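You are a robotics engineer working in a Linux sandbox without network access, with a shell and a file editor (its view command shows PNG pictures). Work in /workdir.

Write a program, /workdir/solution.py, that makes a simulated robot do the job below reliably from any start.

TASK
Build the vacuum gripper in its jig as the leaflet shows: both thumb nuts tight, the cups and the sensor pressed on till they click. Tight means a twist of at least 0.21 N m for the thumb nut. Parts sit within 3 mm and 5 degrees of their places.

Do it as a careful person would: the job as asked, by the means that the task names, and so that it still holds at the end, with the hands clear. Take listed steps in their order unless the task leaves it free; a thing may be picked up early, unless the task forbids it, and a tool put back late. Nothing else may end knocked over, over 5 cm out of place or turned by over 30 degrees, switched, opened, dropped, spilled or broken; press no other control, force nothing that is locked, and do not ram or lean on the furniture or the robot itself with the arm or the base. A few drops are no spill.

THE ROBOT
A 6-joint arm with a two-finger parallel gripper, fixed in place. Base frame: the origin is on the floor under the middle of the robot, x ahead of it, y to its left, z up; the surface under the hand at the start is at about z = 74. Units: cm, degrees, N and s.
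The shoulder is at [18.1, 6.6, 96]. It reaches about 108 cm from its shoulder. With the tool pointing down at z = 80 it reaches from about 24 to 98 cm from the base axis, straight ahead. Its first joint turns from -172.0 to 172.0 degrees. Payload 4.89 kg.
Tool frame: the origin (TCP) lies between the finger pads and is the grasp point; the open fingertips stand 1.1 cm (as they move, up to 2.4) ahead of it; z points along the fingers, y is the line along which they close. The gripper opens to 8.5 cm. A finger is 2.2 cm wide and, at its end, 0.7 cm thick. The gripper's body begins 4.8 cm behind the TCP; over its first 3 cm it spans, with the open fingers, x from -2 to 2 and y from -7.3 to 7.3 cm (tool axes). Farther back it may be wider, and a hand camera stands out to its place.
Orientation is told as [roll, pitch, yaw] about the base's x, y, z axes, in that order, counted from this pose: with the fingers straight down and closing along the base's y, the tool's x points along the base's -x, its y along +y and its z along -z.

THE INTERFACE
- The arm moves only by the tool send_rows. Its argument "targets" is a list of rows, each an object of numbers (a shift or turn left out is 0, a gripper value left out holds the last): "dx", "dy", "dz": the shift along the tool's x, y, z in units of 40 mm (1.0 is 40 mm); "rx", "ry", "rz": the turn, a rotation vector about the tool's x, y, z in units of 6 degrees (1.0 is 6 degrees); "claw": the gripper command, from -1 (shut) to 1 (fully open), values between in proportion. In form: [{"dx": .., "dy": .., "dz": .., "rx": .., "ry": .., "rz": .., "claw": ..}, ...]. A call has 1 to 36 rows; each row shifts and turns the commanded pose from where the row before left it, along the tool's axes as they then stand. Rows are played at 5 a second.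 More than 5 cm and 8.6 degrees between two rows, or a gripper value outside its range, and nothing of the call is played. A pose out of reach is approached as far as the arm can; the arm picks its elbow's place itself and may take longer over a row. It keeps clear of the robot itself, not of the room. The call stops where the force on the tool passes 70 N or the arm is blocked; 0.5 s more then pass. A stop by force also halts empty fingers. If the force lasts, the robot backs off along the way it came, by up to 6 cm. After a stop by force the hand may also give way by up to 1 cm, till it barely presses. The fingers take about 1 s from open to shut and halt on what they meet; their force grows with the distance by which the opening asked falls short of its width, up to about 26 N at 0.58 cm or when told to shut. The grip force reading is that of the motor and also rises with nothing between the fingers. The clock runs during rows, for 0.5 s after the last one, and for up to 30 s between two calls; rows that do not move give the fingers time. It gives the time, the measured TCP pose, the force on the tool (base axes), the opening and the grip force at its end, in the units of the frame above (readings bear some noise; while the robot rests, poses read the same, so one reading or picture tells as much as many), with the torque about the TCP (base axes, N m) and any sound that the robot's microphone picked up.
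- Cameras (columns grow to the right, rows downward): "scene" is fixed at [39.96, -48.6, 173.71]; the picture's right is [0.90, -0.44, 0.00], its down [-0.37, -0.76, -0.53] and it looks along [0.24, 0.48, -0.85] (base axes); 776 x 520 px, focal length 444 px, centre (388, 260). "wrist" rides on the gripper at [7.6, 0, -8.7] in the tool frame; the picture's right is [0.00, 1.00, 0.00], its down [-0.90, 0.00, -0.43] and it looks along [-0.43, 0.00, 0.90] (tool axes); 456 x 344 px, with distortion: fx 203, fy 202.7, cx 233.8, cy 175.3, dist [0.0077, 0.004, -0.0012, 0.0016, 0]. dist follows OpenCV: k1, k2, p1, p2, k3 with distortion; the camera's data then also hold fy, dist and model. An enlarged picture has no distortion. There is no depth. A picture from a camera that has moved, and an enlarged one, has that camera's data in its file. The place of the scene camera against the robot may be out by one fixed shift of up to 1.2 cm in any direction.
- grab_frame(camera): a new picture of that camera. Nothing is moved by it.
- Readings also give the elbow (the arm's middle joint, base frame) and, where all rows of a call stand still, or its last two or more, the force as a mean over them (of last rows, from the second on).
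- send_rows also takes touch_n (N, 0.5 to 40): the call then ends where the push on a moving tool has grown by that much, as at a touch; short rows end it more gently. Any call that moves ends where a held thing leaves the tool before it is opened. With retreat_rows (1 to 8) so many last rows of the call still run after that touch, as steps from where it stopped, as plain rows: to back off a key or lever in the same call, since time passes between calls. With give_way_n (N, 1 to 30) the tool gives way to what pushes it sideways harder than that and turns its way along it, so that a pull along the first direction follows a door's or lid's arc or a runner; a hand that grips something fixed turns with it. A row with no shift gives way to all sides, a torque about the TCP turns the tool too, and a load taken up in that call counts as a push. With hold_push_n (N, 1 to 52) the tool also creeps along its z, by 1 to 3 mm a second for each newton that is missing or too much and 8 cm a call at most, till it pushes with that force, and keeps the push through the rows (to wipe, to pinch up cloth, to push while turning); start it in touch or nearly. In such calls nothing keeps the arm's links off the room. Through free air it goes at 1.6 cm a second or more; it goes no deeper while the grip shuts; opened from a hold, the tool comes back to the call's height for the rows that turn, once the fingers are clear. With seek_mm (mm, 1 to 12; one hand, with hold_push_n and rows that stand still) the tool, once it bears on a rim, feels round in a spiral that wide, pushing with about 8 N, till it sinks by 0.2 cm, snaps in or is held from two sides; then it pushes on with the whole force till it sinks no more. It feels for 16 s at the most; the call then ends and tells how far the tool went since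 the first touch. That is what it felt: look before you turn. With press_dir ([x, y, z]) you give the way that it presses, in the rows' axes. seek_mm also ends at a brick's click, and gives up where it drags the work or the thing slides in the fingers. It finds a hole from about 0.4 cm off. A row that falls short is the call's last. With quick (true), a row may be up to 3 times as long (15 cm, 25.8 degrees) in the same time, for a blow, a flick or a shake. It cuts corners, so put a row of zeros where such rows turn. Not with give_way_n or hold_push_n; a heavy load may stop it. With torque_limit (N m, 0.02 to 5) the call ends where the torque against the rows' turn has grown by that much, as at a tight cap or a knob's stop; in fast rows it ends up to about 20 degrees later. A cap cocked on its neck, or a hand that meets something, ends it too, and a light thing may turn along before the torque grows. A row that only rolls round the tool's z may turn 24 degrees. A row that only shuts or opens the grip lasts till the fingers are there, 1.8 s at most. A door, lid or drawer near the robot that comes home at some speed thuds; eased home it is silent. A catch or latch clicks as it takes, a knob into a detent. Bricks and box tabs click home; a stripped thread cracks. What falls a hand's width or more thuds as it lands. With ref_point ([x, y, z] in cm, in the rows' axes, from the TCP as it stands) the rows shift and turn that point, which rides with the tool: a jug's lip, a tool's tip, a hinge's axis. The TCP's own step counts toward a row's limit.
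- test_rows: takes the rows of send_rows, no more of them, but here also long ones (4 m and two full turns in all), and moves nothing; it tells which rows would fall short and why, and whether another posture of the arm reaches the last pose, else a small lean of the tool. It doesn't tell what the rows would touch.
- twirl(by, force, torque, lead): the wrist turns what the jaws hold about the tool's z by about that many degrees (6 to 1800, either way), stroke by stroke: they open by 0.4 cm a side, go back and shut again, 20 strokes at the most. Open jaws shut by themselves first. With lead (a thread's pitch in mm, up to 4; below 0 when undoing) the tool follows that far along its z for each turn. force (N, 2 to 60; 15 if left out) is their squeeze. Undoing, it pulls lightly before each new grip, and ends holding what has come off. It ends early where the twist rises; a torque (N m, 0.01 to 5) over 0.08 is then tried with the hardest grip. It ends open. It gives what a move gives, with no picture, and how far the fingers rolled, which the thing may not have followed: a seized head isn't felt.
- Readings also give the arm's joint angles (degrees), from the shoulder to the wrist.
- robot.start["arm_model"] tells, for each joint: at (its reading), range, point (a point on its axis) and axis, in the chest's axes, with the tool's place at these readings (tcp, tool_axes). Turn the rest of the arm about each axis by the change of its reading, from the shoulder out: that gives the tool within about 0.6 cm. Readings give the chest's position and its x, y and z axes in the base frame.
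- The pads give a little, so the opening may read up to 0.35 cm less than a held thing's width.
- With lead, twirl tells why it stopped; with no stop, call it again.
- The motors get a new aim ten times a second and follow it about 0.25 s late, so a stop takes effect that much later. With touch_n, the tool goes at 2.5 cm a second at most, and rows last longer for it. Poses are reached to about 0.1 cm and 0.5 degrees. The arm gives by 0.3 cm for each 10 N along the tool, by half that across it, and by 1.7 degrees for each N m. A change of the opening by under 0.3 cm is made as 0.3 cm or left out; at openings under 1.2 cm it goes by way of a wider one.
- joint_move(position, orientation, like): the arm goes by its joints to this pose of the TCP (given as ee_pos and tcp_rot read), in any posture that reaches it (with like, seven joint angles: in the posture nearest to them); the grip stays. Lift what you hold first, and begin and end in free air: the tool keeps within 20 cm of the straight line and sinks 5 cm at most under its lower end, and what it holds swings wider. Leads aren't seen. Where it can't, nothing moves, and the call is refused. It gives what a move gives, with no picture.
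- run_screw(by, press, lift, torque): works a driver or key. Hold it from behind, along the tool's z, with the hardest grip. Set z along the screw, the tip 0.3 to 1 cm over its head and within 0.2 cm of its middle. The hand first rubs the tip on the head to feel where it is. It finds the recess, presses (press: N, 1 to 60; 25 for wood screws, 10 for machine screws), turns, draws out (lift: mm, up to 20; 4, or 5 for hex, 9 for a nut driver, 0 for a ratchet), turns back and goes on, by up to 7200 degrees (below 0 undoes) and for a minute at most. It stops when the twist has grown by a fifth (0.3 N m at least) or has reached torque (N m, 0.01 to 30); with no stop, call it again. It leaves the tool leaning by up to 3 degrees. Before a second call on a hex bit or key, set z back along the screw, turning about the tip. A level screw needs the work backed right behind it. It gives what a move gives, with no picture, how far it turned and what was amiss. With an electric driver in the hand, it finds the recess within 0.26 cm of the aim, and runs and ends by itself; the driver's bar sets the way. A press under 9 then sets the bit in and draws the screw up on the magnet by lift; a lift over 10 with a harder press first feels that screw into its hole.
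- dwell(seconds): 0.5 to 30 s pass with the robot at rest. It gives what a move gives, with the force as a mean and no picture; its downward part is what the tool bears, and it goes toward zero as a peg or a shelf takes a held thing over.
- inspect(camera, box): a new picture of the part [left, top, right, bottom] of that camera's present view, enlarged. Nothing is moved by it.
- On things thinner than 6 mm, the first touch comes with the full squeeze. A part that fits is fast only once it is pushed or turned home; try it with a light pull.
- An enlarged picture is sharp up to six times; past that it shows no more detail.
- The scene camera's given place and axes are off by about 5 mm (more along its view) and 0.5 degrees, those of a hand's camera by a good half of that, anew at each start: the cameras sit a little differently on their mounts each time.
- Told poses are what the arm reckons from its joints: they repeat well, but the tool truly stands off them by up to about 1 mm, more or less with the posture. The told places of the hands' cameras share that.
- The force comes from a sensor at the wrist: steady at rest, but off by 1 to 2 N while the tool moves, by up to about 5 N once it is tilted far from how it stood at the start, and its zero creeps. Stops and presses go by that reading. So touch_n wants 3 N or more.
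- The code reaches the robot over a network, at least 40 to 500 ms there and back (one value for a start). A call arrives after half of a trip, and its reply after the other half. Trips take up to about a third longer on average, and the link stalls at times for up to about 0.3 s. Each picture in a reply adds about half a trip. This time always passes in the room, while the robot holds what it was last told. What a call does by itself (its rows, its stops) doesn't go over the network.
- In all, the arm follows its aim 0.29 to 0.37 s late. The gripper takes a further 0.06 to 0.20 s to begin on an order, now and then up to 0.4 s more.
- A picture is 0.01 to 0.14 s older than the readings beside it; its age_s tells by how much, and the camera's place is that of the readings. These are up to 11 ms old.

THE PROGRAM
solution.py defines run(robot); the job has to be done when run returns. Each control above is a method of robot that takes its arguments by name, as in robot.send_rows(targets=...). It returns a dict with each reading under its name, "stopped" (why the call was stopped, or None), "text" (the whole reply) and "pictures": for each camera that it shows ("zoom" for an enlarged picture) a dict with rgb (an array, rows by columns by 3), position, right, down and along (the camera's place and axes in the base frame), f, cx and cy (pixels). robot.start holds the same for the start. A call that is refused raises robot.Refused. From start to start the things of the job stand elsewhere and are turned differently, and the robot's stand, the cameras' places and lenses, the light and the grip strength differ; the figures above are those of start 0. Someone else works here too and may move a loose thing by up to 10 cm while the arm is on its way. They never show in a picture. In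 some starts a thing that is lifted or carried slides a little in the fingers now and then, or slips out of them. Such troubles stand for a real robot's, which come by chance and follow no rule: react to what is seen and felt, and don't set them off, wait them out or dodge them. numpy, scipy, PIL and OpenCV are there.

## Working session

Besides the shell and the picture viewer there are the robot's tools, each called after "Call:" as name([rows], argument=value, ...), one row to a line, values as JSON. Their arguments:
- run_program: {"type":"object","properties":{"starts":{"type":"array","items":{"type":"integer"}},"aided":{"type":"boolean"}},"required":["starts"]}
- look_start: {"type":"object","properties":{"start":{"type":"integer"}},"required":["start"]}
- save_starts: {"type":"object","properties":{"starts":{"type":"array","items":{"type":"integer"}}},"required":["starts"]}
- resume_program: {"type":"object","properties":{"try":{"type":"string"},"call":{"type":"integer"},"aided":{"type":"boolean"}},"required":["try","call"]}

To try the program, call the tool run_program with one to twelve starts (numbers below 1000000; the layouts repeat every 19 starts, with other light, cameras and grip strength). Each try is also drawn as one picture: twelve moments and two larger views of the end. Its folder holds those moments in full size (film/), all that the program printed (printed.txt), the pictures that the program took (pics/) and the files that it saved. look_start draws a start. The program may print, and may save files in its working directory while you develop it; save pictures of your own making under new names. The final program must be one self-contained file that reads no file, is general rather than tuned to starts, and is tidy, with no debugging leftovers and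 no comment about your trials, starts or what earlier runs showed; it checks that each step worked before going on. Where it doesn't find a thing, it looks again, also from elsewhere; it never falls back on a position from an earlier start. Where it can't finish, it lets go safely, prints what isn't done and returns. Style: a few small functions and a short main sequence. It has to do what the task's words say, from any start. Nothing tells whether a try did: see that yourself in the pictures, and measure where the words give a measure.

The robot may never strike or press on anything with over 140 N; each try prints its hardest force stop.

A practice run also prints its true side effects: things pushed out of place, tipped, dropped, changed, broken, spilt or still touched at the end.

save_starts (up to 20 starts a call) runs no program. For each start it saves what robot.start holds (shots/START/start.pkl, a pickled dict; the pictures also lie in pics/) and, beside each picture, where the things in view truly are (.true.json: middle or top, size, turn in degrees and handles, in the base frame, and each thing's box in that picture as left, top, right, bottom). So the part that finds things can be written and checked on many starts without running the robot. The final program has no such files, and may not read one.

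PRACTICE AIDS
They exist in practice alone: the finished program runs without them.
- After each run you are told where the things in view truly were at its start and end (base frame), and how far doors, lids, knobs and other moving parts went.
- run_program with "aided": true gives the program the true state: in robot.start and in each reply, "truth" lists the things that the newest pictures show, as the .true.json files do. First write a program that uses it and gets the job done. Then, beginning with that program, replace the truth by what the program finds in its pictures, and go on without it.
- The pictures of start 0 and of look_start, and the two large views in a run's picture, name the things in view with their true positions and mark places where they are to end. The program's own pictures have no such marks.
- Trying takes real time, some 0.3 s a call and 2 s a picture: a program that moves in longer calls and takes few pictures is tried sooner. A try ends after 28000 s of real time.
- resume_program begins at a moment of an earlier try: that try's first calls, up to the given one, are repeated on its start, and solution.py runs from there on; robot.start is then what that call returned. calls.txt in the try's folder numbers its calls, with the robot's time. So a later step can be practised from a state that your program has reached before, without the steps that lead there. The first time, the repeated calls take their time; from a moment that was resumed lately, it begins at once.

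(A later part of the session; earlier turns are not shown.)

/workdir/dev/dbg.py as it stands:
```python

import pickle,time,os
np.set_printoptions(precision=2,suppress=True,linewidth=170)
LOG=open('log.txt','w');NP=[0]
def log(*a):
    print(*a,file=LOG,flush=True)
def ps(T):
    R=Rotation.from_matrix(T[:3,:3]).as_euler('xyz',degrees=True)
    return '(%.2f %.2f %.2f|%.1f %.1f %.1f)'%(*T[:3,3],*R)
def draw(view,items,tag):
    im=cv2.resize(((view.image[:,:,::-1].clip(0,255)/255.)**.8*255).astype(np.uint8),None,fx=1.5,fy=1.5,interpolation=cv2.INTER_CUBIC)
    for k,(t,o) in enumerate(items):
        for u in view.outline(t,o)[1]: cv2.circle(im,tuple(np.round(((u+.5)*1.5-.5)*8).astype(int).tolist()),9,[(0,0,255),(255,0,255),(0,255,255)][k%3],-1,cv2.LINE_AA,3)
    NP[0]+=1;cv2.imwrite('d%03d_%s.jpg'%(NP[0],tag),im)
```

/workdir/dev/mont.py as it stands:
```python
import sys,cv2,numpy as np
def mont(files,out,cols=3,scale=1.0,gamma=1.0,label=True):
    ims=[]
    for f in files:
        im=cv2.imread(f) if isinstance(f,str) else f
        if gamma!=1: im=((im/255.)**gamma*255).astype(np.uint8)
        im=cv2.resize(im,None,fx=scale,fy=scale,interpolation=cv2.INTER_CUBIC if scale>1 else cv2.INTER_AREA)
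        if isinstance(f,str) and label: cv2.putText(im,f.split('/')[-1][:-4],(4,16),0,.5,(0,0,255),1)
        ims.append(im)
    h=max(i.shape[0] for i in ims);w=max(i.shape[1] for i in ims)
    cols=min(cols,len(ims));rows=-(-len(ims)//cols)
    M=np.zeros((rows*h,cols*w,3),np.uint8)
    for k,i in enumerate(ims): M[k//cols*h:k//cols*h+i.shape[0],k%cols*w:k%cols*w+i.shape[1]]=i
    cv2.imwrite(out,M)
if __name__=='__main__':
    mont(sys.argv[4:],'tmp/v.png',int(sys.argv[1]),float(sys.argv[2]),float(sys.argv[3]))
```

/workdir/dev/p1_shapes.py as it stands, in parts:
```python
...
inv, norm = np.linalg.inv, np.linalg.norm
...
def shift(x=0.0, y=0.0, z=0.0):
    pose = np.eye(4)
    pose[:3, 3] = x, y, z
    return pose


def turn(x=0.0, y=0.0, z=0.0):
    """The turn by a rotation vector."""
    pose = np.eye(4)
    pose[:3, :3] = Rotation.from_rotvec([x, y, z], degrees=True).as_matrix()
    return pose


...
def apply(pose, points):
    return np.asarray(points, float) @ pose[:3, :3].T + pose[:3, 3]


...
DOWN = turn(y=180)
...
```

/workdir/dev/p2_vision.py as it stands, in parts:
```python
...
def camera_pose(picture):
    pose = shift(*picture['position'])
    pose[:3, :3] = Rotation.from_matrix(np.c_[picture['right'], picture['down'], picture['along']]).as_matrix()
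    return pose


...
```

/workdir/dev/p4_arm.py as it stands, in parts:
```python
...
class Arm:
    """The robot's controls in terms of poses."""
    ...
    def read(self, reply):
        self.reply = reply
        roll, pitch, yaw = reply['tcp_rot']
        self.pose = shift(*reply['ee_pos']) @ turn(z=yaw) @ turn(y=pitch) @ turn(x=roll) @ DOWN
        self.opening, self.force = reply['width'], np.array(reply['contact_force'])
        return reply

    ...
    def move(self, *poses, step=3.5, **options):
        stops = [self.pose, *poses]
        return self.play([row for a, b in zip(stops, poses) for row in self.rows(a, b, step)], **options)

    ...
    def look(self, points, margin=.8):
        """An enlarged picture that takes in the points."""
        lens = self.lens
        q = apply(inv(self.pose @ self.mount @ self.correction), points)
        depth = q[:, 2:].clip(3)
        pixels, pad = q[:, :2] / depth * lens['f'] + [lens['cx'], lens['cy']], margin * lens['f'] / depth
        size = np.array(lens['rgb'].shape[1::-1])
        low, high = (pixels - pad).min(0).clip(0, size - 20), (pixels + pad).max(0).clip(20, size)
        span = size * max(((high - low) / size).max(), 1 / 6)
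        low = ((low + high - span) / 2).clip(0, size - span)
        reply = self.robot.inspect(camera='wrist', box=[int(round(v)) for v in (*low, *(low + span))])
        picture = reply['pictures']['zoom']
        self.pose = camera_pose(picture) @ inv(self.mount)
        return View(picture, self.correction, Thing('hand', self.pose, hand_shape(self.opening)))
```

```bash
cd /workdir && python3 - <<'E'
import re
s=open('dev/p4_arm.py').read()
s=s.replace("        self.pose = camera_pose(picture) @ inv(self.mount)\n","        self.picture = picture\n")
open('dev/p4_arm.py','w').write(s)
E
cat > dev/t2.py <<'E'
SHOULDER=np.array([6,0,96.])
def stretch(pose):
    wrist = pose[:3, 3] - 24.2 * pose[:3, 2] - SHOULDER
    azimuth = np.arctan2(wrist[1], wrist[0]) - np.arcsin(13.3 / max(norm(wrist[:2]), 13.3))
    side = np.array([-np.sin(azimuth), np.cos(azimuth), 0])
    link = np.cross(side, pose[:3, 2])
    return norm(wrist - 13.3 * side + 10 * link / norm(link))
def viewpose(arm,target,dist,yaw=0,sight=8,zmin=0):
    az=np.degrees(np.arctan2(target[1],target[0]-6))
    for lean in range(0,50,4):
        R=turn(z=az)@turn(y=-lean)@turn(z=yaw-az)@DOWN
        eye=np.array(target)-dist*apply(R@turn(y=-sight),[0,0,1])
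        p=shift(*(eye-apply(R,arm.mount[:3,3])))@R
        p[2,3]=max(p[2,3],zmin)
        if stretch(p)<80: return p
def run(robot):
    arm=Arm(robot);D=[]
    g=[x for x in robot.start['truth'] if x['name']=='flat gasket'][0]['centre']
    jig=np.array([g[0]+5,g[1]-35,74])
    def shot(tag,box):
        r=robot.inspect(camera='wrist',box=box);p=r['pictures']['zoom']
        D.append(dict(tag=tag,pic=p,pose=arm.pose.copy(),opening=arm.opening,truth=r.get('truth')))
    arm.move(shift(z=110-arm.pose[2,3])@arm.pose,viewpose(arm,[72,0,74],48,sight=10))
    shot('over',[0,0,456,344]);shot('over2',[93,0,363,204])
    for dx,ys in((-17,(-40,-14,14,40)),(12,(40,14,-14,-40))):
        for dy in ys:
            p=viewpose(arm,jig+[dx,dy,0],38,zmin=104)
            arm.move(p);shot('s',[98,0,368,204]);log(ps(p@DOWN),ps(arm.pose@DOWN),stretch(p),arm.reply['time'],arm.reply['stopped'])
    pickle.dump(dict(D=D,mount=arm.mount,truth=robot.start['truth']),open('log.pkl','wb'))
E
cat dev/p1_shapes.py dev/p2_vision.py dev/p4_arm.py dev/dbg.py dev/t2.py > solution.py
```

```text
(no output)
```

Call:
run_program(starts=[0,7,11,17], aided=true)

```text
start 0: the program ran to its end; ended at 30 s after 19 calls; force stops 0; side effects: none; picture: runs/009_start0/film.png
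truly, at the start (base frame, cm): arm flange middle [83.0, 53.1, 78.5], turned -57.0 degrees; flat gasket middle [67.8, 38.2, 75.2], turned -91.0 degrees; vacuum manifold middle [50.3, 39.9, 75.3], turned 9.0 degrees; gripper beam middle [82.1, 23.9, 74.6], turned -76.0 degrees; keeper strip middle [86.1, -20.0, 75.0], turned -96.0 degrees; ejector cartridge middle [55.8, -23.6, 75.6], turned -86.0 degrees; filter cartridge middle [78.6, -30.4, 75.6], turned 50.0 degrees; ejector cartridge middle [71.3, -43.1, 75.6], turned -24.0 degrees; cup stem middle [58.5, -17.6, 76.2], turned 134.0 degrees; cup stem middle [49.9, -3.8, 76.2], turned 125.0 degrees; cup stem middle [58.9, -2.5, 76.2], turned 120.0 degrees; cup stem middle [64.5, -16.4, 76.2], turned 166.0 degrees; thumb nut middle [61.1, 29.5, 74.7], turned 34.0 degrees; thumb nut middle [94.8, 30.2, 74.7], turned -153.0 degrees; suction cup middle [57.4, 6.9, 75.2], turned -80.0 degrees; suction cup middle [54.6, -9.7, 75.2], turned 81.0 degrees
truly, at the end (base frame, cm): arm flange middle [83.0, 53.1, 78.5], turned -57.0 degrees; flat gasket middle [67.8, 38.2, 75.2], turned -91.0 degrees; vacuum manifold middle [50.3, 39.9, 75.3], turned 9.0 degrees; gripper beam middle [82.1, 23.9, 74.6], turned -76.0 degrees; keeper strip middle [86.1, -20.0, 75.0], turned -96.0 degrees; ejector cartridge middle [55.8, -23.6, 75.6], turned -86.0 degrees; filter cartridge middle [78.6, -30.4, 75.6], turned 50.0 degrees; ejector cartridge middle [71.3, -43.1, 75.6], turned -24.0 degrees; cup stem middle [58.5, -17.6, 76.2], turned 134.0 degrees; thumb nut middle [61.1, 29.5, 74.7], turned 34.0 degrees; thumb nut middle [94.8, 30.2, 74.7], turned -153.0 degrees; suction cup middle [57.4, 6.9, 75.2], turned -80.0 degrees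; suction cup middle [79.5, -44.0, 75.2], turned -162.0 degrees; suction cup middle [47.6, -38.1, 75.2], turned 103.0 degrees; part sensor middle [62.5, -35.3, 75.6], turned 108.0 degrees

start 7: the program ran to its end; ended at 31 s after 19 calls; force stops 0; side effects: none; picture: runs/009_start7/film.png
truly, at the start (base frame, cm): arm flange middle [66.9, 18.9, 78.5], turned -102.0 degrees; flat gasket middle [68.0, 33.5, 75.2], turned -90.0 degrees; vacuum manifold middle [56.2, 6.1, 75.3], turned 168.0 degrees; gripper beam middle [88.1, 30.4, 74.6], turned 1.0 degrees; keeper strip middle [85.7, -25.2, 75.0], turned -94.0 degrees; ejector cartridge middle [69.7, -19.8, 74.8], turned 155.0 degrees; filter cartridge middle [64.9, -39.4, 75.6], turned 104.0 degrees; ejector cartridge middle [62.7, -31.6, 75.6], turned 85.0 degrees; cup stem middle [85.3, 11.3, 76.2], turned 40.0 degrees; cup stem middle [80.7, -11.8, 76.2], turned 0.0 degrees; cup stem middle [60.3, -4.2, 76.2], turned -14.0 degrees; cup stem middle [87.5, 5.4, 76.2], turned -136.0 degrees; thumb nut middle [85.0, 38.0, 74.7], turned -26.0 degrees; thumb nut middle [61.3, 40.9, 74.7], turned -136.0 degrees; suction cup middle [56.0, -17.9, 75.2], turned 168.0 degrees; suction cup middle [58.4, -8.0, 75.2], turned -180.0 degrees
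truly, at the end (base frame, cm): arm flange middle [66.9, 18.9, 78.5], turned -102.0 degrees; flat gasket middle [68.0, 33.5, 75.2], turned -90.0 degrees; vacuum manifold middle [56.2, 6.1, 75.3], turned 168.0 degrees; gripper beam middle [88.1, 30.4, 74.6], turned 1.0 degrees; keeper strip middle [85.7, -25.2, 75.0], turned -94.0 degrees; ejector cartridge middle [69.7, -19.8, 74.8], turned 155.0 degrees; filter cartridge middle [64.9, -39.4, 75.6], turned 104.0 degrees; ejector cartridge middle [62.7, -31.6, 75.6], turned 85.0 degrees; cup stem middle [85.3, 11.3, 76.2], turned 40.0 degrees; cup stem middle [80.7, -11.8, 76.2], turned 0.0 degrees; cup stem middle [60.3, -4.2, 76.2], turned -14.0 degrees; cup stem middle [87.5, 5.4, 76.2], turned -136.0 degrees; thumb nut middle [85.0, 38.0, 74.7], turned -26.0 degrees; thumb nut middle [61.3, 40.9, 74.7], turned -136.0 degrees; suction cup middle [56.0, -17.9, 75.2], turned 168.0 degrees; suction cup middle [58.4, -8.0, 75.2], turned -180.0 degrees

start 11: the program ran to its end; ended at 26 s after 19 calls; force stops 0; side effects: none; picture: runs/009_start11/film.png
truly, at the start (base frame, cm): arm flange middle [77.4, 2.8, 78.5], turned -161.0 degrees; flat gasket middle [83.0, 43.5, 75.2], turned -90.0 degrees; vacuum manifold middle [72.1, 24.7, 75.3], turned -156.0 degrees; gripper beam middle [94.4, 34.2, 74.6], turned -70.0 degrees; keeper strip middle [98.0, -13.5, 75.3], turned -90.0 degrees; ejector cartridge middle [73.8, -26.9, 75.6], turned 121.0 degrees; filter cartridge middle [86.7, -33.2, 75.6], turned -50.0 degrees; ejector cartridge middle [65.2, -8.9, 75.6], turned 91.0 degrees; cup stem middle [72.5, -4.0, 76.2], turned 49.0 degrees; cup stem middle [62.0, -22.6, 76.2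], turned -179.0 degrees; cup stem middle [88.2, -8.4, 76.2], turned -166.0 degrees; cup stem middle [71.0, -14.1, 76.2], turned 163.0 degrees; thumb nut middle [66.3, 4.3, 74.7], turned -82.0 degrees; thumb nut middle [70.3, 33.1, 74.7], turned 111.0 degrees; suction cup middle [59.1, -16.4, 75.2], turned 106.0 degrees; suction cup middle [63.7, 10.9, 75.2], turned -149.0 degrees
truly, at the end (base frame, cm): arm flange middle [77.4, 2.8, 78.5], turned -161.0 degrees; flat gasket middle [83.0, 43.5, 75.2], turned -90.0 degrees; vacuum manifold middle [72.1, 24.7, 75.3], turned -156.0 degrees; gripper beam middle [94.4, 34.2, 74.6], turned -70.0 degrees; keeper strip middle [98.0, -13.5, 75.3], turned -90.0 degrees; ejector cartridge middle [73.8, -26.9, 75.6], turned 121.0 degrees; filter cartridge middle [86.7, -33.2, 75.6], turned -50.0 degrees; ejector cartridge middle [65.2, -8.9, 75.6], turned 91.0 degrees; cup stem middle [62.0, -22.6, 76.2], turned -179.0 degrees; cup stem middle [88.2, -8.4, 76.2], turned -166.0 degrees; cup stem middle [71.0, -14.1, 76.2], turned 163.0 degrees; thumb nut middle [70.3, 33.1, 74.7], turned 111.0 degrees; suction cup middle [59.1, -16.4, 75.2], turned 106.0 degrees; suction cup middle [78.6, -28.9, 75.2], turned 61.0 degrees; suction cup middle [68.6, -22.2, 75.2], turned 2.0 degrees; part sensor middle [78.7, -18.0, 75.6], turned -71.0 degrees

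start 17: the program ran to its end; ended at 24 s after 19 calls; force stops 0; side effects: none; picture: runs/009_start17/film.png
truly, at the start (base frame, cm): arm flange middle [53.8, 26.4, 78.5], turned -25.0 degrees; flat gasket middle [73.0, 43.5, 75.2], turned -90.0 degrees; vacuum manifold middle [76.6, 30.8, 75.3], turned -99.0 degrees; gripper beam middle [87.3, 33.5, 74.6], turned -86.0 degrees; keeper strip middle [88.3, -15.0, 75.3], turned -89.0 degrees; ejector cartridge middle [92.8, -14.2, 75.6], turned 84.0 degrees; filter cartridge middle [76.7, -39.6, 75.6], turned -158.0 degrees; ejector cartridge middle [83.5, -22.3, 75.6], turned -141.0 degrees; cup stem middle [54.9, -29.3, 76.2], turned 135.0 degrees; cup stem middle [68.7, -10.9, 76.2], turned -81.0 degrees; cup stem middle [64.8, 1.5, 76.2], turned -116.0 degrees; cup stem middle [64.5, -3.3, 76.2], turned -117.0 degrees; thumb nut middle [65.2, 11.5, 74.7], turned -50.0 degrees; thumb nut middle [102.0, 29.2, 74.7], turned -110.0 degrees; suction cup middle [52.8, -20.5, 75.2], turned 112.0 degrees; suction cup middle [69.2, 6.3, 75.2], turned -99.0 degrees
truly, at the end (base frame, cm): arm flange middle [53.8, 26.4, 78.5], turned -25.0 degrees; flat gasket middle [73.0, 43.5, 75.2], turned -90.0 degrees; vacuum manifold middle [76.6, 30.8, 75.3], turned -99.0 degrees; gripper beam middle [87.3, 33.5, 74.6], turned -86.0 degrees; keeper strip middle [88.3, -15.0, 75.3], turned -89.0 degrees; ejector cartridge middle [92.8, -14.2, 75.6], turned 84.0 degrees; filter cartridge middle [76.7, -39.6, 75.6], turned -158.0 degrees; ejector cartridge middle [83.5, -22.3, 75.6], turned -141.0 degrees; cup stem middle [54.9, -29.3, 76.2], turned 135.0 degrees; cup stem middle [68.7, -10.9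, 76.2], turned -81.0 degrees; cup stem middle [64.8, 1.5, 76.2], turned -116.0 degrees; cup stem middle [64.5, -3.3, 76.2], turned -117.0 degrees; thumb nut middle [65.2, 11.5, 74.7], turned -50.0 degrees; thumb nut middle [102.0, 29.2, 74.7], turned -110.0 degrees; suction cup middle [52.8, -20.5, 75.2], turned 112.0 degrees; suction cup middle [69.2, 6.3, 75.2], turned -99.0 degrees
```

```bash
cd /workdir; ls -la --time-style=full-iso runs/*/log.pkl; cat runs/*start11/log.txt
```

```text
-rw-r--r-- 1 agent agent  1909680 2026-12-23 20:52:48.841974417 +0000 runs/004_start1/log.pkl
-rw-r--r-- 1 agent agent 27697555 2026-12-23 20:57:39.252052182 +0000 runs/005_start1/log.pkl
-rw-r--r-- 1 agent agent 10806557 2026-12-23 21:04:16.849501698 +0000 runs/006_start10/log.pkl
-rw-r--r-- 1 agent agent  4777760 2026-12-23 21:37:45.697648627 +0000 runs/009_start0/log.pkl
-rw-r--r-- 1 agent agent  4777760 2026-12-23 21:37:42.592352056 +0000 runs/009_start11/log.pkl
-rw-r--r-- 1 agent agent  4777760 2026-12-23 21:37:40.896153479 +0000 runs/009_start17/log.pkl
-rw-r--r-- 1 agent agent  4777760 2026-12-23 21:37:45.515727957 +0000 runs/009_start7/log.pkl
(73.31 -31.48 104.00|-0.0 -0.0 0.0) (73.29 -31.51 103.98|0.1 0.0 -0.0) 70.84689121936484 5.9 None
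(73.31 -5.48 104.00|-0.0 -0.0 0.0) (73.31 -5.49 103.99|-0.1 0.0 0.0) 64.7799734902185 8.8 None
(73.31 22.52 104.00|0.0 -0.0 -0.0) (73.25 22.55 103.97|-0.1 0.0 0.0) 67.849447486323 11.9 None
(73.31 48.52 104.00|0.0 -0.0 -0.0) (73.28 48.51 104.12|-0.1 -0.1 0.0) 78.78533966466111 14.8 None
(90.01 42.17 104.00|13.7 -24.7 -3.0) (90.08 42.14 103.98|13.9 -24.7 -3.0) 76.79173813558764 17.3 None
(94.46 20.64 104.00|3.8 -15.5 -0.5) (94.42 20.70 103.95|3.9 -15.4 -0.8) 78.8319771340527 20.3 None
(94.25 -5.00 104.00|-1.0 -16.0 0.1) (94.33 -5.05 104.01|-1.0 -16.2 0.2) 76.52767802041345 23.2 None
(92.79 -28.29 104.00|-6.6 -18.9 1.1) (92.90 -28.27 103.99|-6.4 -18.9 1.3) 77.50978787369691 25.9 None
```

Call:
run_program(starts=[1,2,3,4,5,6,8,9,10,12,13,18], aided=true)

```text
start 1: the program ran to its end; ended at 24 s after 19 calls; force stops 0; side effects: none; picture: runs/010_start1/film.png
truly, at the start (base frame, cm): arm flange middle [49.3, -2.0, 78.5], turned 131.0 degrees; flat gasket middle [67.9, 37.9, 75.2], turned -89.0 degrees; vacuum manifold middle [64.3, 24.1, 75.3], turned -4.0 degrees; gripper beam middle [82.2, 21.3, 74.6], turned -93.0 degrees; keeper strip middle [83.0, -18.5, 75.3], turned -90.0 degrees; ejector cartridge middle [41.6, -10.1, 75.6], turned -5.0 degrees; filter cartridge middle [78.5, -17.1, 75.6], turned 96.0 degrees; ejector cartridge middle [68.3, -27.5, 75.9], turned -40.0 degrees; cup stem middle [54.0, -12.5, 76.2], turned 124.0 degrees; cup stem middle [75.9, -46.2, 76.2], turned -77.0 degrees; cup stem middle [60.7, 9.9, 76.2], turned -168.0 degrees; cup stem middle [56.2, -16.6, 76.2], turned -116.0 degrees; thumb nut middle [74.3, 28.5, 74.7], turned 155.0 degrees; thumb nut middle [73.4, 47.2, 74.7], turned -3.0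 degrees; suction cup middle [51.0, -25.5, 75.2], turned 112.0 degrees; suction cup middle [63.3, -27.3, 75.2], turned -103.0 degrees
truly, at the end (base frame, cm): arm flange middle [49.3, -2.0, 78.5], turned 131.0 degrees; flat gasket middle [67.9, 37.9, 75.2], turned -89.0 degrees; vacuum manifold middle [64.3, 24.1, 75.3], turned -4.0 degrees; gripper beam middle [82.2, 21.3, 74.6], turned -93.0 degrees; keeper strip middle [83.0, -18.5, 75.3], turned -90.0 degrees; ejector cartridge middle [41.6, -10.1, 75.6], turned -5.0 degrees; filter cartridge middle [78.5, -17.1, 75.6], turned 96.0 degrees; ejector cartridge middle [68.3, -27.5, 75.9], turned -40.0 degrees; cup stem middle [54.0, -12.5, 76.2], turned 124.0 degrees; cup stem middle [75.9, -46.2, 76.2], turned -77.0 degrees; cup stem middle [60.7, 9.9, 76.2], turned -168.0 degrees; cup stem middle [56.2, -16.6, 76.2], turned -116.0 degrees; thumb nut middle [74.3, 28.5, 74.7], turned 155.0 degrees; thumb nut middle [73.4, 47.2, 74.7], turned -3.0 degrees; suction cup middle [51.0, -25.5, 75.2], turned 112.0 degrees; suction cup middle [63.3, -27.3, 75.2], turned -103.0 degrees

start 2: the program ran to its end; ended at 32 s after 19 calls; force stops 0; side effects: none; picture: runs/010_start2/film.png
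truly, at the start (base frame, cm): arm flange middle [53.0, -1.5, 78.5], turned 167.0 degrees; flat gasket middle [63.0, 18.5, 75.2], turned -90.0 degrees; vacuum manifold middle [67.6, 4.7, 75.3], turned -41.0 degrees; gripper beam middle [79.4, 8.9, 74.6], turned 92.0 degrees; keeper strip middle [80.0, -38.4, 75.3], turned -87.0 degrees; ejector cartridge middle [57.8, -34.9, 75.6], turned 23.0 degrees; filter cartridge middle [73.4, -27.0, 75.6], turned 135.0 degrees; ejector cartridge middle [46.7, -36.8, 75.6], turned -47.0 degrees; cup stem middle [46.5, -41.3, 76.2], turned -68.0 degrees; cup stem middle [59.3, -65.2, 76.2], turned -88.0 degrees; cup stem middle [82.5, -20.3, 76.2], turned -45.0 degrees; cup stem middle [45.6, -20.1, 76.2], turned 37.0 degrees; thumb nut middle [82.4, 29.2, 74.7], turned -57.0 degrees; thumb nut middle [67.9, 29.3, 74.7], turned 140.0 degrees; suction cup middle [74.4, -62.7, 75.2], turned 35.0 degrees; suction cup middle [57.5, -12.2, 75.2], turned -63.0 degrees
truly, at the end (base frame, cm): arm flange middle [53.0, -1.5, 78.5], turned 167.0 degrees; flat gasket middle [63.0, 18.5, 75.2], turned -90.0 degrees; vacuum manifold middle [67.6, 4.7, 75.3], turned -41.0 degrees; gripper beam middle [79.4, 8.9, 74.6], turned 92.0 degrees; keeper strip middle [80.0, -38.4, 75.3], turned -87.0 degrees; ejector cartridge middle [57.8, -34.9, 75.6], turned 23.0 degrees; filter cartridge middle [73.4, -27.0, 75.6], turned 135.0 degrees; ejector cartridge middle [46.7, -36.8, 75.6], turned -47.0 degrees; cup stem middle [46.5, -41.3, 76.2], turned -68.0 degrees; cup stem middle [59.3, -65.2, 76.2], turned -88.0 degrees; cup stem middle [82.5, -20.3, 76.2], turned -45.0 degrees; cup stem middle [45.6, -20.1, 76.2], turned 37.0 degrees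; thumb nut middle [82.4, 29.2, 74.7], turned -57.0 degrees; thumb nut middle [67.9, 29.3, 74.7], turned 140.0 degrees; suction cup middle [74.4, -62.7, 75.2], turned 35.0 degrees; suction cup middle [57.5, -12.2, 75.2], turned -63.0 degrees

start 3: the program ran to its end; ended at 28 s after 19 calls; force stops 0; side effects: none; picture: runs/010_start3/film.png
truly, at the start (base frame, cm): arm flange middle [77.7, 42.9, 78.5], turned 19.0 degrees; flat gasket middle [68.0, 28.5, 75.2], turned -90.0 degrees; vacuum manifold middle [44.7, 11.3, 75.3], turned -110.0 degrees; gripper beam middle [91.9, 21.5, 74.6], turned -106.0 degrees; keeper strip middle [83.6, -28.2, 75.3], turned -81.0 degrees; ejector cartridge middle [52.9, -9.1, 75.6], turned -90.0 degrees; filter cartridge middle [61.8, -45.6, 75.6], turned 84.0 degrees; ejector cartridge middle [55.6, -35.1, 75.6], turned -120.0 degrees; cup stem middle [73.9, -55.5, 76.2], turned 96.0 degrees; cup stem middle [57.7, -47.5, 76.2], turned 133.0 degrees; cup stem middle [72.1, -41.6, 76.2], turned -80.0 degrees; cup stem middle [57.0, -30.0, 76.2], turned -18.0 degrees; thumb nut middle [62.4, 0.5, 74.7], turned -109.0 degrees; thumb nut middle [52.7, 1.7, 74.7], turned -126.0 degrees; suction cup middle [44.5, -33.7, 75.2], turned -70.0 degrees; suction cup middle [60.1, -17.8, 75.2], turned -24.0 degrees
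truly, at the end (base frame, cm): arm flange middle [77.7, 42.9, 78.5], turned 19.0 degrees; flat gasket middle [68.0, 28.5, 75.2], turned -90.0 degrees; vacuum manifold middle [44.7, 11.3, 75.3], turned -110.0 degrees; gripper beam middle [91.9, 21.5, 74.6], turned -106.0 degrees; keeper strip middle [83.6, -28.2, 75.3], turned -81.0 degrees; ejector cartridge middle [52.9, -9.1, 75.6], turned -90.0 degrees; filter cartridge middle [61.8, -45.6, 75.6], turned 84.0 degrees; ejector cartridge middle [55.6, -35.1, 75.6], turned -120.0 degrees; cup stem middle [73.9, -55.5, 76.2], turned 96.0 degrees; cup stem middle [72.1, -41.6, 76.2], turned -80.0 degrees; cup stem middle [57.0, -30.0, 76.2], turned -18.0 degrees; thumb nut middle [62.4, 0.5, 74.7], turned -109.0 degrees; thumb nut middle [52.7, 1.7, 74.7], turned -126.0 degrees; suction cup middle [60.1, -17.8, 75.2], turned -24.0 degrees; suction cup middle [64.3, -8.9, 75.2], turned 9.0 degrees; suction cup middle [57.4, -24.6, 75.2], turned -165.0 degrees

start 4: the program ran to its end; ended at 21 s after 19 calls; force stops 0; side effects: none; picture: runs/010_start4/film.png
truly, at the start (base frame, cm): arm flange middle [63.8, 5.2, 78.5], turned 8.0 degrees; flat gasket middle [73.2, 48.3, 75.2], turned -93.0 degrees; vacuum manifold middle [51.5, 10.6, 75.3], turned -78.0 degrees; gripper beam middle [86.4, 37.5, 74.6], turned -175.0 degrees; keeper strip middle [89.8, -9.7, 75.3], turned -89.0 degrees; ejector cartridge middle [61.0, -26.7, 75.6], turned -106.0 degrees; filter cartridge middle [85.5, -1.5, 75.6], turned 70.0 degrees; ejector cartridge middle [85.5, 22.6, 75.6], turned -141.0 degrees; cup stem middle [91.7, 7.5, 76.2], turned -163.0 degrees; cup stem middle [67.1, -8.0, 76.2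], turned 168.0 degrees; cup stem middle [58.0, -8.6, 76.2], turned -4.0 degrees; cup stem middle [59.8, -20.8, 76.2], turned 105.0 degrees; thumb nut middle [82.6, 49.5, 74.7], turned -171.0 degrees; thumb nut middle [62.6, 39.2, 74.7], turned 34.0 degrees; suction cup middle [65.6, -24.8, 75.2], turned -71.0 degrees; suction cup middle [53.4, -0.4, 75.2], turned -2.0 degrees
truly, at the end (base frame, cm): arm flange middle [63.8, 5.2, 78.5], turned 8.0 degrees; flat gasket middle [73.2, 48.3, 75.2], turned -93.0 degrees; vacuum manifold middle [51.5, 10.6, 75.3], turned -78.0 degrees; gripper beam middle [86.4, 37.5, 74.6], turned -175.0 degrees; keeper strip middle [89.8, -9.7, 75.3], turned -89.0 degrees; ejector cartridge middle [61.0, -26.7, 75.6], turned -106.0 degrees; filter cartridge middle [85.5, -1.5, 75.6], turned 70.0 degrees; ejector cartridge middle [85.5, 22.6, 75.6], turned -141.0 degrees; cup stem middle [91.7, 7.5, 76.2], turned -163.0 degrees; cup stem middle [67.1, -8.0, 76.2], turned 168.0 degrees; cup stem middle [58.0, -8.6, 76.2], turned -4.0 degrees; cup stem middle [59.8, -20.8, 76.2], turned 105.0 degrees; thumb nut middle [82.6, 49.5, 74.7], turned -171.0 degrees; thumb nut middle [62.6, 39.2, 74.7], turned 34.0 degrees; suction cup middle [65.6, -24.8, 75.2], turned -71.0 degrees; suction cup middle [53.4, -0.4, 75.2], turned -2.0 degrees

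start 5: the program ran to its end; ended at 31 s after 19 calls; force stops 0; side effects: none; picture: runs/010_start5/film.png
truly, at the start (base frame, cm): arm flange middle [83.9, 52.2, 78.5], turned 127.0 degrees; flat gasket middle [72.9, 48.1, 75.2], turned -85.0 degrees; vacuum manifold middle [89.2, 41.5, 75.3], turned 171.0 degrees; gripper beam middle [88.9, 20.6, 74.6], turned -83.0 degrees; keeper strip middle [88.0, -8.5, 75.3], turned -90.0 degrees; ejector cartridge middle [99.0, -14.1, 75.6], turned -32.0 degrees; filter cartridge middle [63.7, 14.7, 75.6], turned -76.0 degrees; ejector cartridge middle [70.5, -5.0, 75.6], turned -16.0 degrees; cup stem middle [76.9, -22.2, 76.2], turned -21.0 degrees; cup stem middle [92.9, -15.4, 76.2], turned 10.0 degrees; cup stem middle [77.1, -13.5, 76.2], turned -51.0 degrees; cup stem middle [53.2, -3.8, 76.2], turned 37.0 degrees; thumb nut middle [66.6, 20.9, 74.7], turned -161.0 degrees; thumb nut middle [58.8, 31.2, 74.7], turned -28.0 degrees; suction cup middle [64.1, 2.4, 75.2], turned 43.0 degrees; suction cup middle [50.5, -17.2, 75.2], turned 107.0 degrees
truly, at the end (base frame, cm): arm flange middle [83.9, 52.2, 78.5], turned 127.0 degrees; flat gasket middle [72.9, 48.1, 75.2], turned -85.0 degrees; vacuum manifold middle [89.2, 41.5, 75.3], turned 171.0 degrees; gripper beam middle [88.9, 20.6, 74.6], turned -83.0 degrees; keeper strip middle [88.0, -8.5, 75.3], turned -90.0 degrees; ejector cartridge middle [99.0, -14.1, 75.6], turned -32.0 degrees; filter cartridge middle [63.7, 14.7, 75.6], turned -76.0 degrees; ejector cartridge middle [70.5, -5.0, 75.6], turned -16.0 degrees; cup stem middle [76.9, -22.2, 76.2], turned -21.0 degrees; cup stem middle [92.9, -15.4, 76.2], turned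 10.0 degrees; cup stem middle [77.1, -13.5, 76.2], turned -51.0 degrees; cup stem middle [53.2, -3.8, 76.2], turned 37.0 degrees; thumb nut middle [66.6, 20.9, 74.7], turned -161.0 degrees; thumb nut middle [58.8, 31.2, 74.7], turned -28.0 degrees; suction cup middle [64.1, 2.4, 75.2], turned 43.0 degrees; suction cup middle [50.5, -17.2, 75.2], turned 107.0 degrees

start 6: the program ran to its end; ended at 24 s after 19 calls; force stops 0; side effects: none; picture: runs/010_start6/film.png
truly, at the start (base frame, cm): arm flange middle [72.8, 8.6, 78.5], turned -119.0 degrees; flat gasket middle [78.0, 33.5, 75.2], turned -90.0 degrees; vacuum manifold middle [68.6, 20.8, 75.3], turned 145.0 degrees; gripper beam middle [89.5, 18.3, 74.6], turned -78.0 degrees; keeper strip middle [94.9, -23.8, 75.3], turned -96.0 degrees; ejector cartridge middle [69.2, -12.0, 75.6], turned 103.0 degrees; filter cartridge middle [64.5, -24.7, 75.6], turned 31.0 degrees; ejector cartridge middle [59.8, -21.2, 75.6], turned 25.0 degrees; cup stem middle [75.9, -28.9, 76.2], turned 15.0 degrees; cup stem middle [71.1, -20.2, 76.2], turned 166.0 degrees; cup stem middle [62.3, -13.3, 76.2], turned 154.0 degrees; cup stem middle [79.3, -43.6, 76.2], turned -162.0 degrees; thumb nut middle [81.0, 46.9, 74.7], turned 79.0 degrees; thumb nut middle [79.1, 22.7, 74.7], turned -45.0 degrees; suction cup middle [64.9, -6.3, 75.2], turned -135.0 degrees; suction cup middle [64.3, -0.7, 75.2], turned -78.0 degrees
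truly, at the end (base frame, cm): arm flange middle [72.8, 8.6, 78.5], turned -119.0 degrees; flat gasket middle [78.0, 33.5, 75.2], turned -90.0 degrees; vacuum manifold middle [68.6, 20.8, 75.3], turned 145.0 degrees; gripper beam middle [89.5, 18.3, 74.6], turned -78.0 degrees; keeper strip middle [94.9, -23.8, 75.3], turned -96.0 degrees; ejector cartridge middle [69.2, -12.0, 75.6], turned 103.0 degrees; filter cartridge middle [64.5, -24.7, 75.6], turned 31.0 degrees; ejector cartridge middle [59.8, -21.2, 75.6], turned 25.0 degrees; cup stem middle [75.9, -28.9, 76.2], turned 15.0 degrees; cup stem middle [71.1, -20.2, 76.2], turned 166.0 degrees; cup stem middle [62.3, -13.3, 76.2], turned 154.0 degrees; cup stem middle [79.3, -43.6, 76.2], turned -162.0 degrees; thumb nut middle [81.0, 46.9, 74.7], turned 79.0 degrees; thumb nut middle [79.1, 22.7, 74.7], turned -45.0 degrees; suction cup middle [64.9, -6.3, 75.2], turned -135.0 degrees; suction cup middle [64.3, -0.7, 75.2], turned -78.0 degrees

start 8: the program ran to its end; ended at 32 s after 19 calls; force stops 0; side effects: none; picture: runs/010_start8/film.png
truly, at the start (base frame, cm): arm flange middle [59.7, 17.5, 78.5], turned 34.0 degrees; flat gasket middle [67.6, 29.3, 75.2], turned -90.0 degrees; vacuum manifold middle [58.3, -11.1, 75.3], turned 95.0 degrees; gripper beam middle [85.4, 7.3, 74.6], turned 86.0 degrees; keeper strip middle [84.1, -28.6, 75.3], turned -93.0 degrees; ejector cartridge middle [49.7, -41.8, 75.6], turned -38.0 degrees; filter cartridge middle [57.7, -21.6, 75.6], turned -67.0 degrees; ejector cartridge middle [52.4, -15.1, 75.6], turned 21.0 degrees; cup stem middle [50.1, -3.5, 76.2], turned -71.0 degrees; cup stem middle [84.4, -11.4, 76.2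], turned 18.0 degrees; cup stem middle [49.2, -20.5, 76.2], turned -86.0 degrees; cup stem middle [55.2, -37.2, 76.2], turned 46.0 degrees; thumb nut middle [60.5, 8.6, 74.7], turned 94.0 degrees; thumb nut middle [94.3, 32.1, 74.7], turned 79.0 degrees; suction cup middle [73.4, -53.0, 75.2], turned -11.0 degrees; suction cup middle [72.1, -48.1, 75.2], turned 179.0 degrees
truly, at the end (base frame, cm): arm flange middle [59.7, 17.5, 78.5], turned 34.0 degrees; vacuum manifold middle [58.3, -11.1, 75.3], turned 95.0 degrees; gripper beam middle [85.4, 7.3, 74.6], turned 86.0 degrees; keeper strip middle [84.1, -28.6, 75.3], turned -93.0 degrees; ejector cartridge middle [49.7, -41.8, 75.6], turned -38.0 degrees; filter cartridge middle [57.7, -21.6, 75.6], turned -67.0 degrees; ejector cartridge middle [52.4, -15.1, 75.6], turned 21.0 degrees; cup stem middle [50.1, -3.5, 76.2], turned -71.0 degrees; cup stem middle [84.4, -11.4, 76.2], turned 18.0 degrees; cup stem middle [49.2, -20.5, 76.2], turned -86.0 degrees; cup stem middle [55.2, -37.2, 76.2], turned 46.0 degrees; thumb nut middle [60.5, 8.6, 74.7], turned 94.0 degrees; suction cup middle [73.4, -53.0, 75.2], turned -11.0 degrees; suction cup middle [72.1, -48.1, 75.2], turned 179.0 degrees; suction cup middle [90.9, -43.9, 75.2], turned 136.0 degrees; suction cup middle [71.2, -23.4, 75.2], turned 28.0 degrees

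start 9: the program ran to its end; ended at 30 s after 19 calls; force stops 0; side effects: none; picture: runs/010_start9/film.png
truly, at the start (base frame, cm): arm flange middle [58.1, 2.6, 78.5], turned -39.0 degrees; flat gasket middle [68.1, 28.0, 75.2], turned -87.0 degrees; vacuum manifold middle [87.7, 34.1, 75.3], turned 145.0 degrees; gripper beam middle [79.0, 8.1, 74.6], turned -59.0 degrees; keeper strip middle [83.8, -28.7, 75.3], turned -91.0 degrees; ejector cartridge middle [61.2, -19.6, 75.6], turned -154.0 degrees; filter cartridge middle [62.4, -27.2, 75.6], turned -23.0 degrees; ejector cartridge middle [59.7, -42.2, 75.6], turned 57.0 degrees; cup stem middle [56.1, -28.3, 76.2], turned -112.0 degrees; cup stem middle [93.2, -38.8, 76.2], turned -111.0 degrees; cup stem middle [56.1, -12.1, 76.2], turned -46.0 degrees; cup stem middle [53.9, -18.7, 76.2], turned 109.0 degrees; thumb nut middle [62.8, 16.8, 74.7], turned 72.0 degrees; thumb nut middle [56.4, 22.8, 74.7], turned 141.0 degrees; suction cup middle [62.5, -10.2, 75.2], turned -44.0 degrees; suction cup middle [70.1, -53.8, 75.2], turned -45.0 degrees
truly, at the end (base frame, cm): arm flange middle [58.1, 2.6, 78.5], turned -39.0 degrees; flat gasket middle [68.1, 28.0, 75.2], turned -87.0 degrees; vacuum manifold middle [87.7, 34.1, 75.3], turned 145.0 degrees; gripper beam middle [79.0, 8.1, 74.6], turned -59.0 degrees; keeper strip middle [83.8, -28.7, 75.3], turned -91.0 degrees; ejector cartridge middle [61.2, -19.6, 75.6], turned -154.0 degrees; filter cartridge middle [62.4, -27.2, 75.6], turned -23.0 degrees; ejector cartridge middle [59.7, -42.2, 75.6], turned 57.0 degrees; cup stem middle [56.1, -28.3, 76.2], turned -112.0 degrees; cup stem middle [93.2, -38.8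, 76.2], turned -111.0 degrees; cup stem middle [56.1, -12.1, 76.2], turned -46.0 degrees; cup stem middle [53.9, -18.7, 76.2], turned 109.0 degrees; thumb nut middle [62.8, 16.8, 74.7], turned 72.0 degrees; thumb nut middle [56.4, 22.8, 74.7], turned 141.0 degrees; suction cup middle [62.5, -10.2, 75.2], turned -44.0 degrees; suction cup middle [70.1, -53.8, 75.2], turned -45.0 degrees

start 10: the program ran to its end; ended at 25 s after 19 calls; force stops 0; side effects: none; picture: runs/010_start10/film.png
truly, at the start (base frame, cm): arm flange middle [62.8, 31.8, 78.5], turned 67.0 degrees; flat gasket middle [73.0, 38.5, 75.2], turned -90.0 degrees; vacuum manifold middle [61.2, 17.5, 75.3], turned 131.0 degrees; gripper beam middle [88.3, 25.3, 74.6], turned -73.0 degrees; keeper strip middle [88.0, -20.6, 75.3], turned -91.0 degrees; ejector cartridge middle [75.8, -22.3, 75.6], turned -165.0 degrees; filter cartridge middle [56.4, -10.2, 75.6], turned -176.0 degrees; ejector cartridge middle [77.8, -15.7, 75.6], turned -142.0 degrees; cup stem middle [69.3, -15.0, 76.2], turned 154.0 degrees; cup stem middle [88.4, 0.9, 76.2], turned 70.0 degrees; cup stem middle [70.3, -7.6, 76.2], turned 36.0 degrees; cup stem middle [74.1, -40.8, 76.2], turned -176.0 degrees; thumb nut middle [86.7, 7.8, 74.7], turned 31.0 degrees; thumb nut middle [70.1, 48.5, 74.7], turned -84.0 degrees; suction cup middle [58.9, 5.8, 75.2], turned 177.0 degrees; suction cup middle [56.5, -20.0, 75.2], turned -142.0 degrees
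truly, at the end (base frame, cm): arm flange middle [62.8, 31.8, 78.5], turned 67.0 degrees; flat gasket middle [73.0, 38.5, 75.2], turned -90.0 degrees; vacuum manifold middle [61.2, 17.5, 75.3], turned 131.0 degrees; gripper beam middle [88.3, 25.3, 74.6], turned -73.0 degrees; keeper strip middle [88.0, -20.6, 75.3], turned -91.0 degrees; ejector cartridge middle [75.8, -22.3, 75.6], turned -165.0 degrees; filter cartridge middle [56.4, -10.2, 75.6], turned -176.0 degrees; ejector cartridge middle [77.8, -15.7, 75.6], turned -142.0 degrees; cup stem middle [69.3, -15.0, 76.2], turned 154.0 degrees; cup stem middle [88.4, 0.9, 76.2], turned 70.0 degrees; cup stem middle [70.3, -7.6, 76.2], turned 36.0 degrees; cup stem middle [74.1, -40.8, 76.2], turned -176.0 degrees; thumb nut middle [86.7, 7.8, 74.7], turned 31.0 degrees; thumb nut middle [70.1, 48.5, 74.7], turned -84.0 degrees; suction cup middle [58.9, 5.8, 75.2], turned 177.0 degrees; suction cup middle [56.5, -20.0, 75.2], turned -142.0 degrees

start 12: the program ran to its end; ended at 28 s after 19 calls; force stops 0; side effects: none; picture: runs/010_start12/film.png
truly, at the start (base frame, cm): arm flange middle [53.8, 18.5, 78.5], turned -109.0 degrees; flat gasket middle [77.5, 34.0, 75.2], turned -89.0 degrees; vacuum manifold middle [74.8, 47.9, 75.3], turned 17.0 degrees; gripper beam middle [91.6, 13.1, 74.6], turned 86.0 degrees; keeper strip middle [93.5, -28.6, 75.3], turned -87.0 degrees; ejector cartridge middle [72.9, -38.9, 75.6], turned 135.0 degrees; filter cartridge middle [51.7, -23.6, 75.6], turned 100.0 degrees; ejector cartridge middle [80.7, -45.2, 75.6], turned -155.0 degrees; cup stem middle [65.0, 2.6, 76.2], turned -39.0 degrees; cup stem middle [69.8, -16.7, 76.2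], turned -86.0 degrees; cup stem middle [63.7, -23.4, 76.2], turned 158.0 degrees; cup stem middle [74.7, -23.9, 76.2], turned 30.0 degrees; thumb nut middle [72.6, -1.5, 74.7], turned -145.0 degrees; thumb nut middle [84.9, 35.7, 74.7], turned -6.0 degrees; suction cup middle [87.0, -19.8, 75.2], turned -95.0 degrees; suction cup middle [80.8, -49.3, 75.2], turned -172.0 degrees
truly, at the end (base frame, cm): arm flange middle [53.8, 18.5, 78.5], turned -109.0 degrees; flat gasket middle [77.5, 34.0, 75.2], turned -89.0 degrees; vacuum manifold middle [74.8, 47.9, 75.3], turned 17.0 degrees; gripper beam middle [91.6, 13.1, 74.6], turned 86.0 degrees; keeper strip middle [93.5, -28.6, 75.3], turned -87.0 degrees; ejector cartridge middle [72.9, -38.9, 75.6], turned 135.0 degrees; filter cartridge middle [51.7, -23.6, 75.6], turned 100.0 degrees; ejector cartridge middle [80.7, -45.2, 75.6], turned -155.0 degrees; cup stem middle [65.0, 2.6, 76.2], turned -39.0 degrees; cup stem middle [69.8, -16.7, 76.2], turned -86.0 degrees; cup stem middle [63.7, -23.4, 76.2], turned 158.0 degrees; cup stem middle [74.7, -23.9, 76.2], turned 30.0 degrees; thumb nut middle [72.6, -1.5, 74.7], turned -145.0 degrees; thumb nut middle [84.9, 35.7, 74.7], turned -6.0 degrees; suction cup middle [87.0, -19.8, 75.2], turned -95.0 degrees; suction cup middle [80.8, -49.3, 75.2], turned -172.0 degrees

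start 13: the program ran to its end; ended at 31 s after 19 calls; force stops 0; side effects: none; picture: runs/010_start13/film.png
truly, at the start (base frame, cm): arm flange middle [66.0, 5.2, 78.5], turned -86.0 degrees; flat gasket middle [77.7, 38.2, 75.2], turned -91.0 degrees; vacuum manifold middle [83.0, 25.1, 75.3], turned -102.0 degrees; gripper beam middle [92.0, 23.8, 74.6], turned -86.0 degrees; keeper strip middle [92.2, -19.8, 75.3], turned -87.0 degrees; ejector cartridge middle [77.9, -39.2, 75.6], turned -91.0 degrees; filter cartridge middle [86.5, -40.8, 75.6], turned 179.0 degrees; ejector cartridge middle [58.3, -9.0, 75.6], turned -74.0 degrees; cup stem middle [60.1, -4.4, 76.2], turned 96.0 degrees; cup stem middle [84.1, -13.5, 76.2], turned 83.0 degrees; cup stem middle [72.0, -14.7, 76.2], turned 150.0 degrees; cup stem middle [68.5, -10.5, 76.2], turned 19.0 degrees; thumb nut middle [69.7, 17.6, 74.7], turned -25.0 degrees; thumb nut middle [66.7, 27.4, 74.7], turned -14.0 degrees; suction cup middle [55.7, -38.7, 75.2], turned -73.0 degrees; suction cup middle [60.1, 2.6, 75.2], turned 74.0 degrees
truly, at the end (base frame, cm): arm flange middle [66.0, 5.2, 78.5], turned -86.0 degrees; gripper beam middle [92.0, 23.8, 74.6], turned -86.0 degrees; keeper strip middle [92.2, -19.8, 75.3], turned -87.0 degrees; ejector cartridge middle [77.9, -39.2, 75.6], turned -91.0 degrees; filter cartridge middle [86.5, -40.8, 75.6], turned 179.0 degrees; ejector cartridge middle [58.3, -9.0, 75.6], turned -74.0 degrees; cup stem middle [60.1, -4.4, 76.2], turned 96.0 degrees; cup stem middle [84.1, -13.5, 76.2], turned 83.0 degrees; cup stem middle [72.0, -14.7, 76.2], turned 150.0 degrees; cup stem middle [68.5, -10.5, 76.2], turned 19.0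 degrees; thumb nut middle [69.7, 17.6, 74.7], turned -25.0 degrees; suction cup middle [55.7, -38.7, 75.2], turned -73.0 degrees; suction cup middle [60.1, 2.6, 75.2], turned 74.0 degrees; suction cup middle [73.0, -30.9, 75.2], turned -42.0 degrees; suction cup middle [64.7, -17.8, 75.2], turned -152.0 degrees; part sensor middle [69.2, -44.2, 75.6], turned -86.0 degrees

start 18: the program ran to its end; ended at 24 s after 19 calls; force stops 0; side effects: none; picture: runs/010_start18/film.png
truly, at the start (base frame, cm): arm flange middle [70.9, 55.0, 78.5], turned -163.0 degrees; flat gasket middle [73.3, 42.8, 75.2], turned -86.0 degrees; vacuum manifold middle [52.5, 20.3, 75.3], turned 93.0 degrees; gripper beam middle [83.0, 38.8, 74.6], turned 96.0 degrees; keeper strip middle [86.6, -19.5, 75.3], turned -95.0 degrees; ejector cartridge middle [94.7, -21.9, 75.6], turned -91.0 degrees; filter cartridge middle [68.1, -31.6, 75.6], turned -16.0 degrees; ejector cartridge middle [83.8, -37.6, 75.6], turned 52.0 degrees; cup stem middle [60.7, 23.0, 76.2], turned -75.0 degrees; cup stem middle [91.1, 4.9, 76.2], turned -147.0 degrees; cup stem middle [67.9, -6.6, 76.2], turned -32.0 degrees; cup stem middle [57.2, -6.4, 76.2], turned 97.0 degrees; thumb nut middle [101.7, 32.9, 74.7], turned -119.0 degrees; thumb nut middle [65.8, 25.4, 74.7], turned -29.0 degrees; suction cup middle [69.0, -13.7, 75.2], turned -177.0 degrees; suction cup middle [64.1, 7.9, 75.2], turned -140.0 degrees
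truly, at the end (base frame, cm): arm flange middle [70.9, 55.0, 78.5], turned -163.0 degrees; flat gasket middle [73.3, 42.8, 75.2], turned -86.0 degrees; vacuum manifold middle [52.5, 20.3, 75.3], turned 93.0 degrees; gripper beam middle [83.0, 38.8, 74.6], turned 96.0 degrees; keeper strip middle [86.6, -19.5, 75.3], turned -95.0 degrees; ejector cartridge middle [94.7, -21.9, 75.6], turned -91.0 degrees; filter cartridge middle [68.1, -31.6, 75.6], turned -16.0 degrees; ejector cartridge middle [83.8, -37.6, 75.6], turned 52.0 degrees; cup stem middle [60.7, 23.0, 76.2], turned -75.0 degrees; cup stem middle [91.1, 4.9, 76.2], turned -147.0 degrees; cup stem middle [67.9, -6.6, 76.2], turned -32.0 degrees; cup stem middle [57.2, -6.4, 76.2], turned 97.0 degrees; thumb nut middle [101.7, 32.9, 74.7], turned -119.0 degrees; thumb nut middle [65.8, 25.4, 74.7], turned -29.0 degrees; suction cup middle [69.0, -13.7, 75.2], turned -177.0 degrees; suction cup middle [64.1, 7.9, 75.2], turned -140.0 degrees
```

```bash
cd /workdir; ls -la --time-style=full-iso runs/010*/log.pkl | awk '{print $7,$9}'; python3 dev/mont.py 4 1 0.8 runs/009_start17/pics/*zoom.png
```

```text
21:38:56.536156670 runs/010_start1/log.pkl
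21:39:21.856157738 runs/010_start10/log.pkl
21:39:46.810737994 runs/010_start12/log.pkl
21:39:24.602115799 runs/010_start13/log.pkl
21:39:42.293431403 runs/010_start18/log.pkl
21:39:23.086259185 runs/010_start2/log.pkl
21:39:20.980157701 runs/010_start3/log.pkl
21:39:40.278233331 runs/010_start4/log.pkl
21:38:58.336156746 runs/010_start5/log.pkl
21:38:56.673919063 runs/010_start6/log.pkl
21:39:01.900156896 runs/010_start8/log.pkl
21:39:48.381501217 runs/010_start9/log.pkl
```

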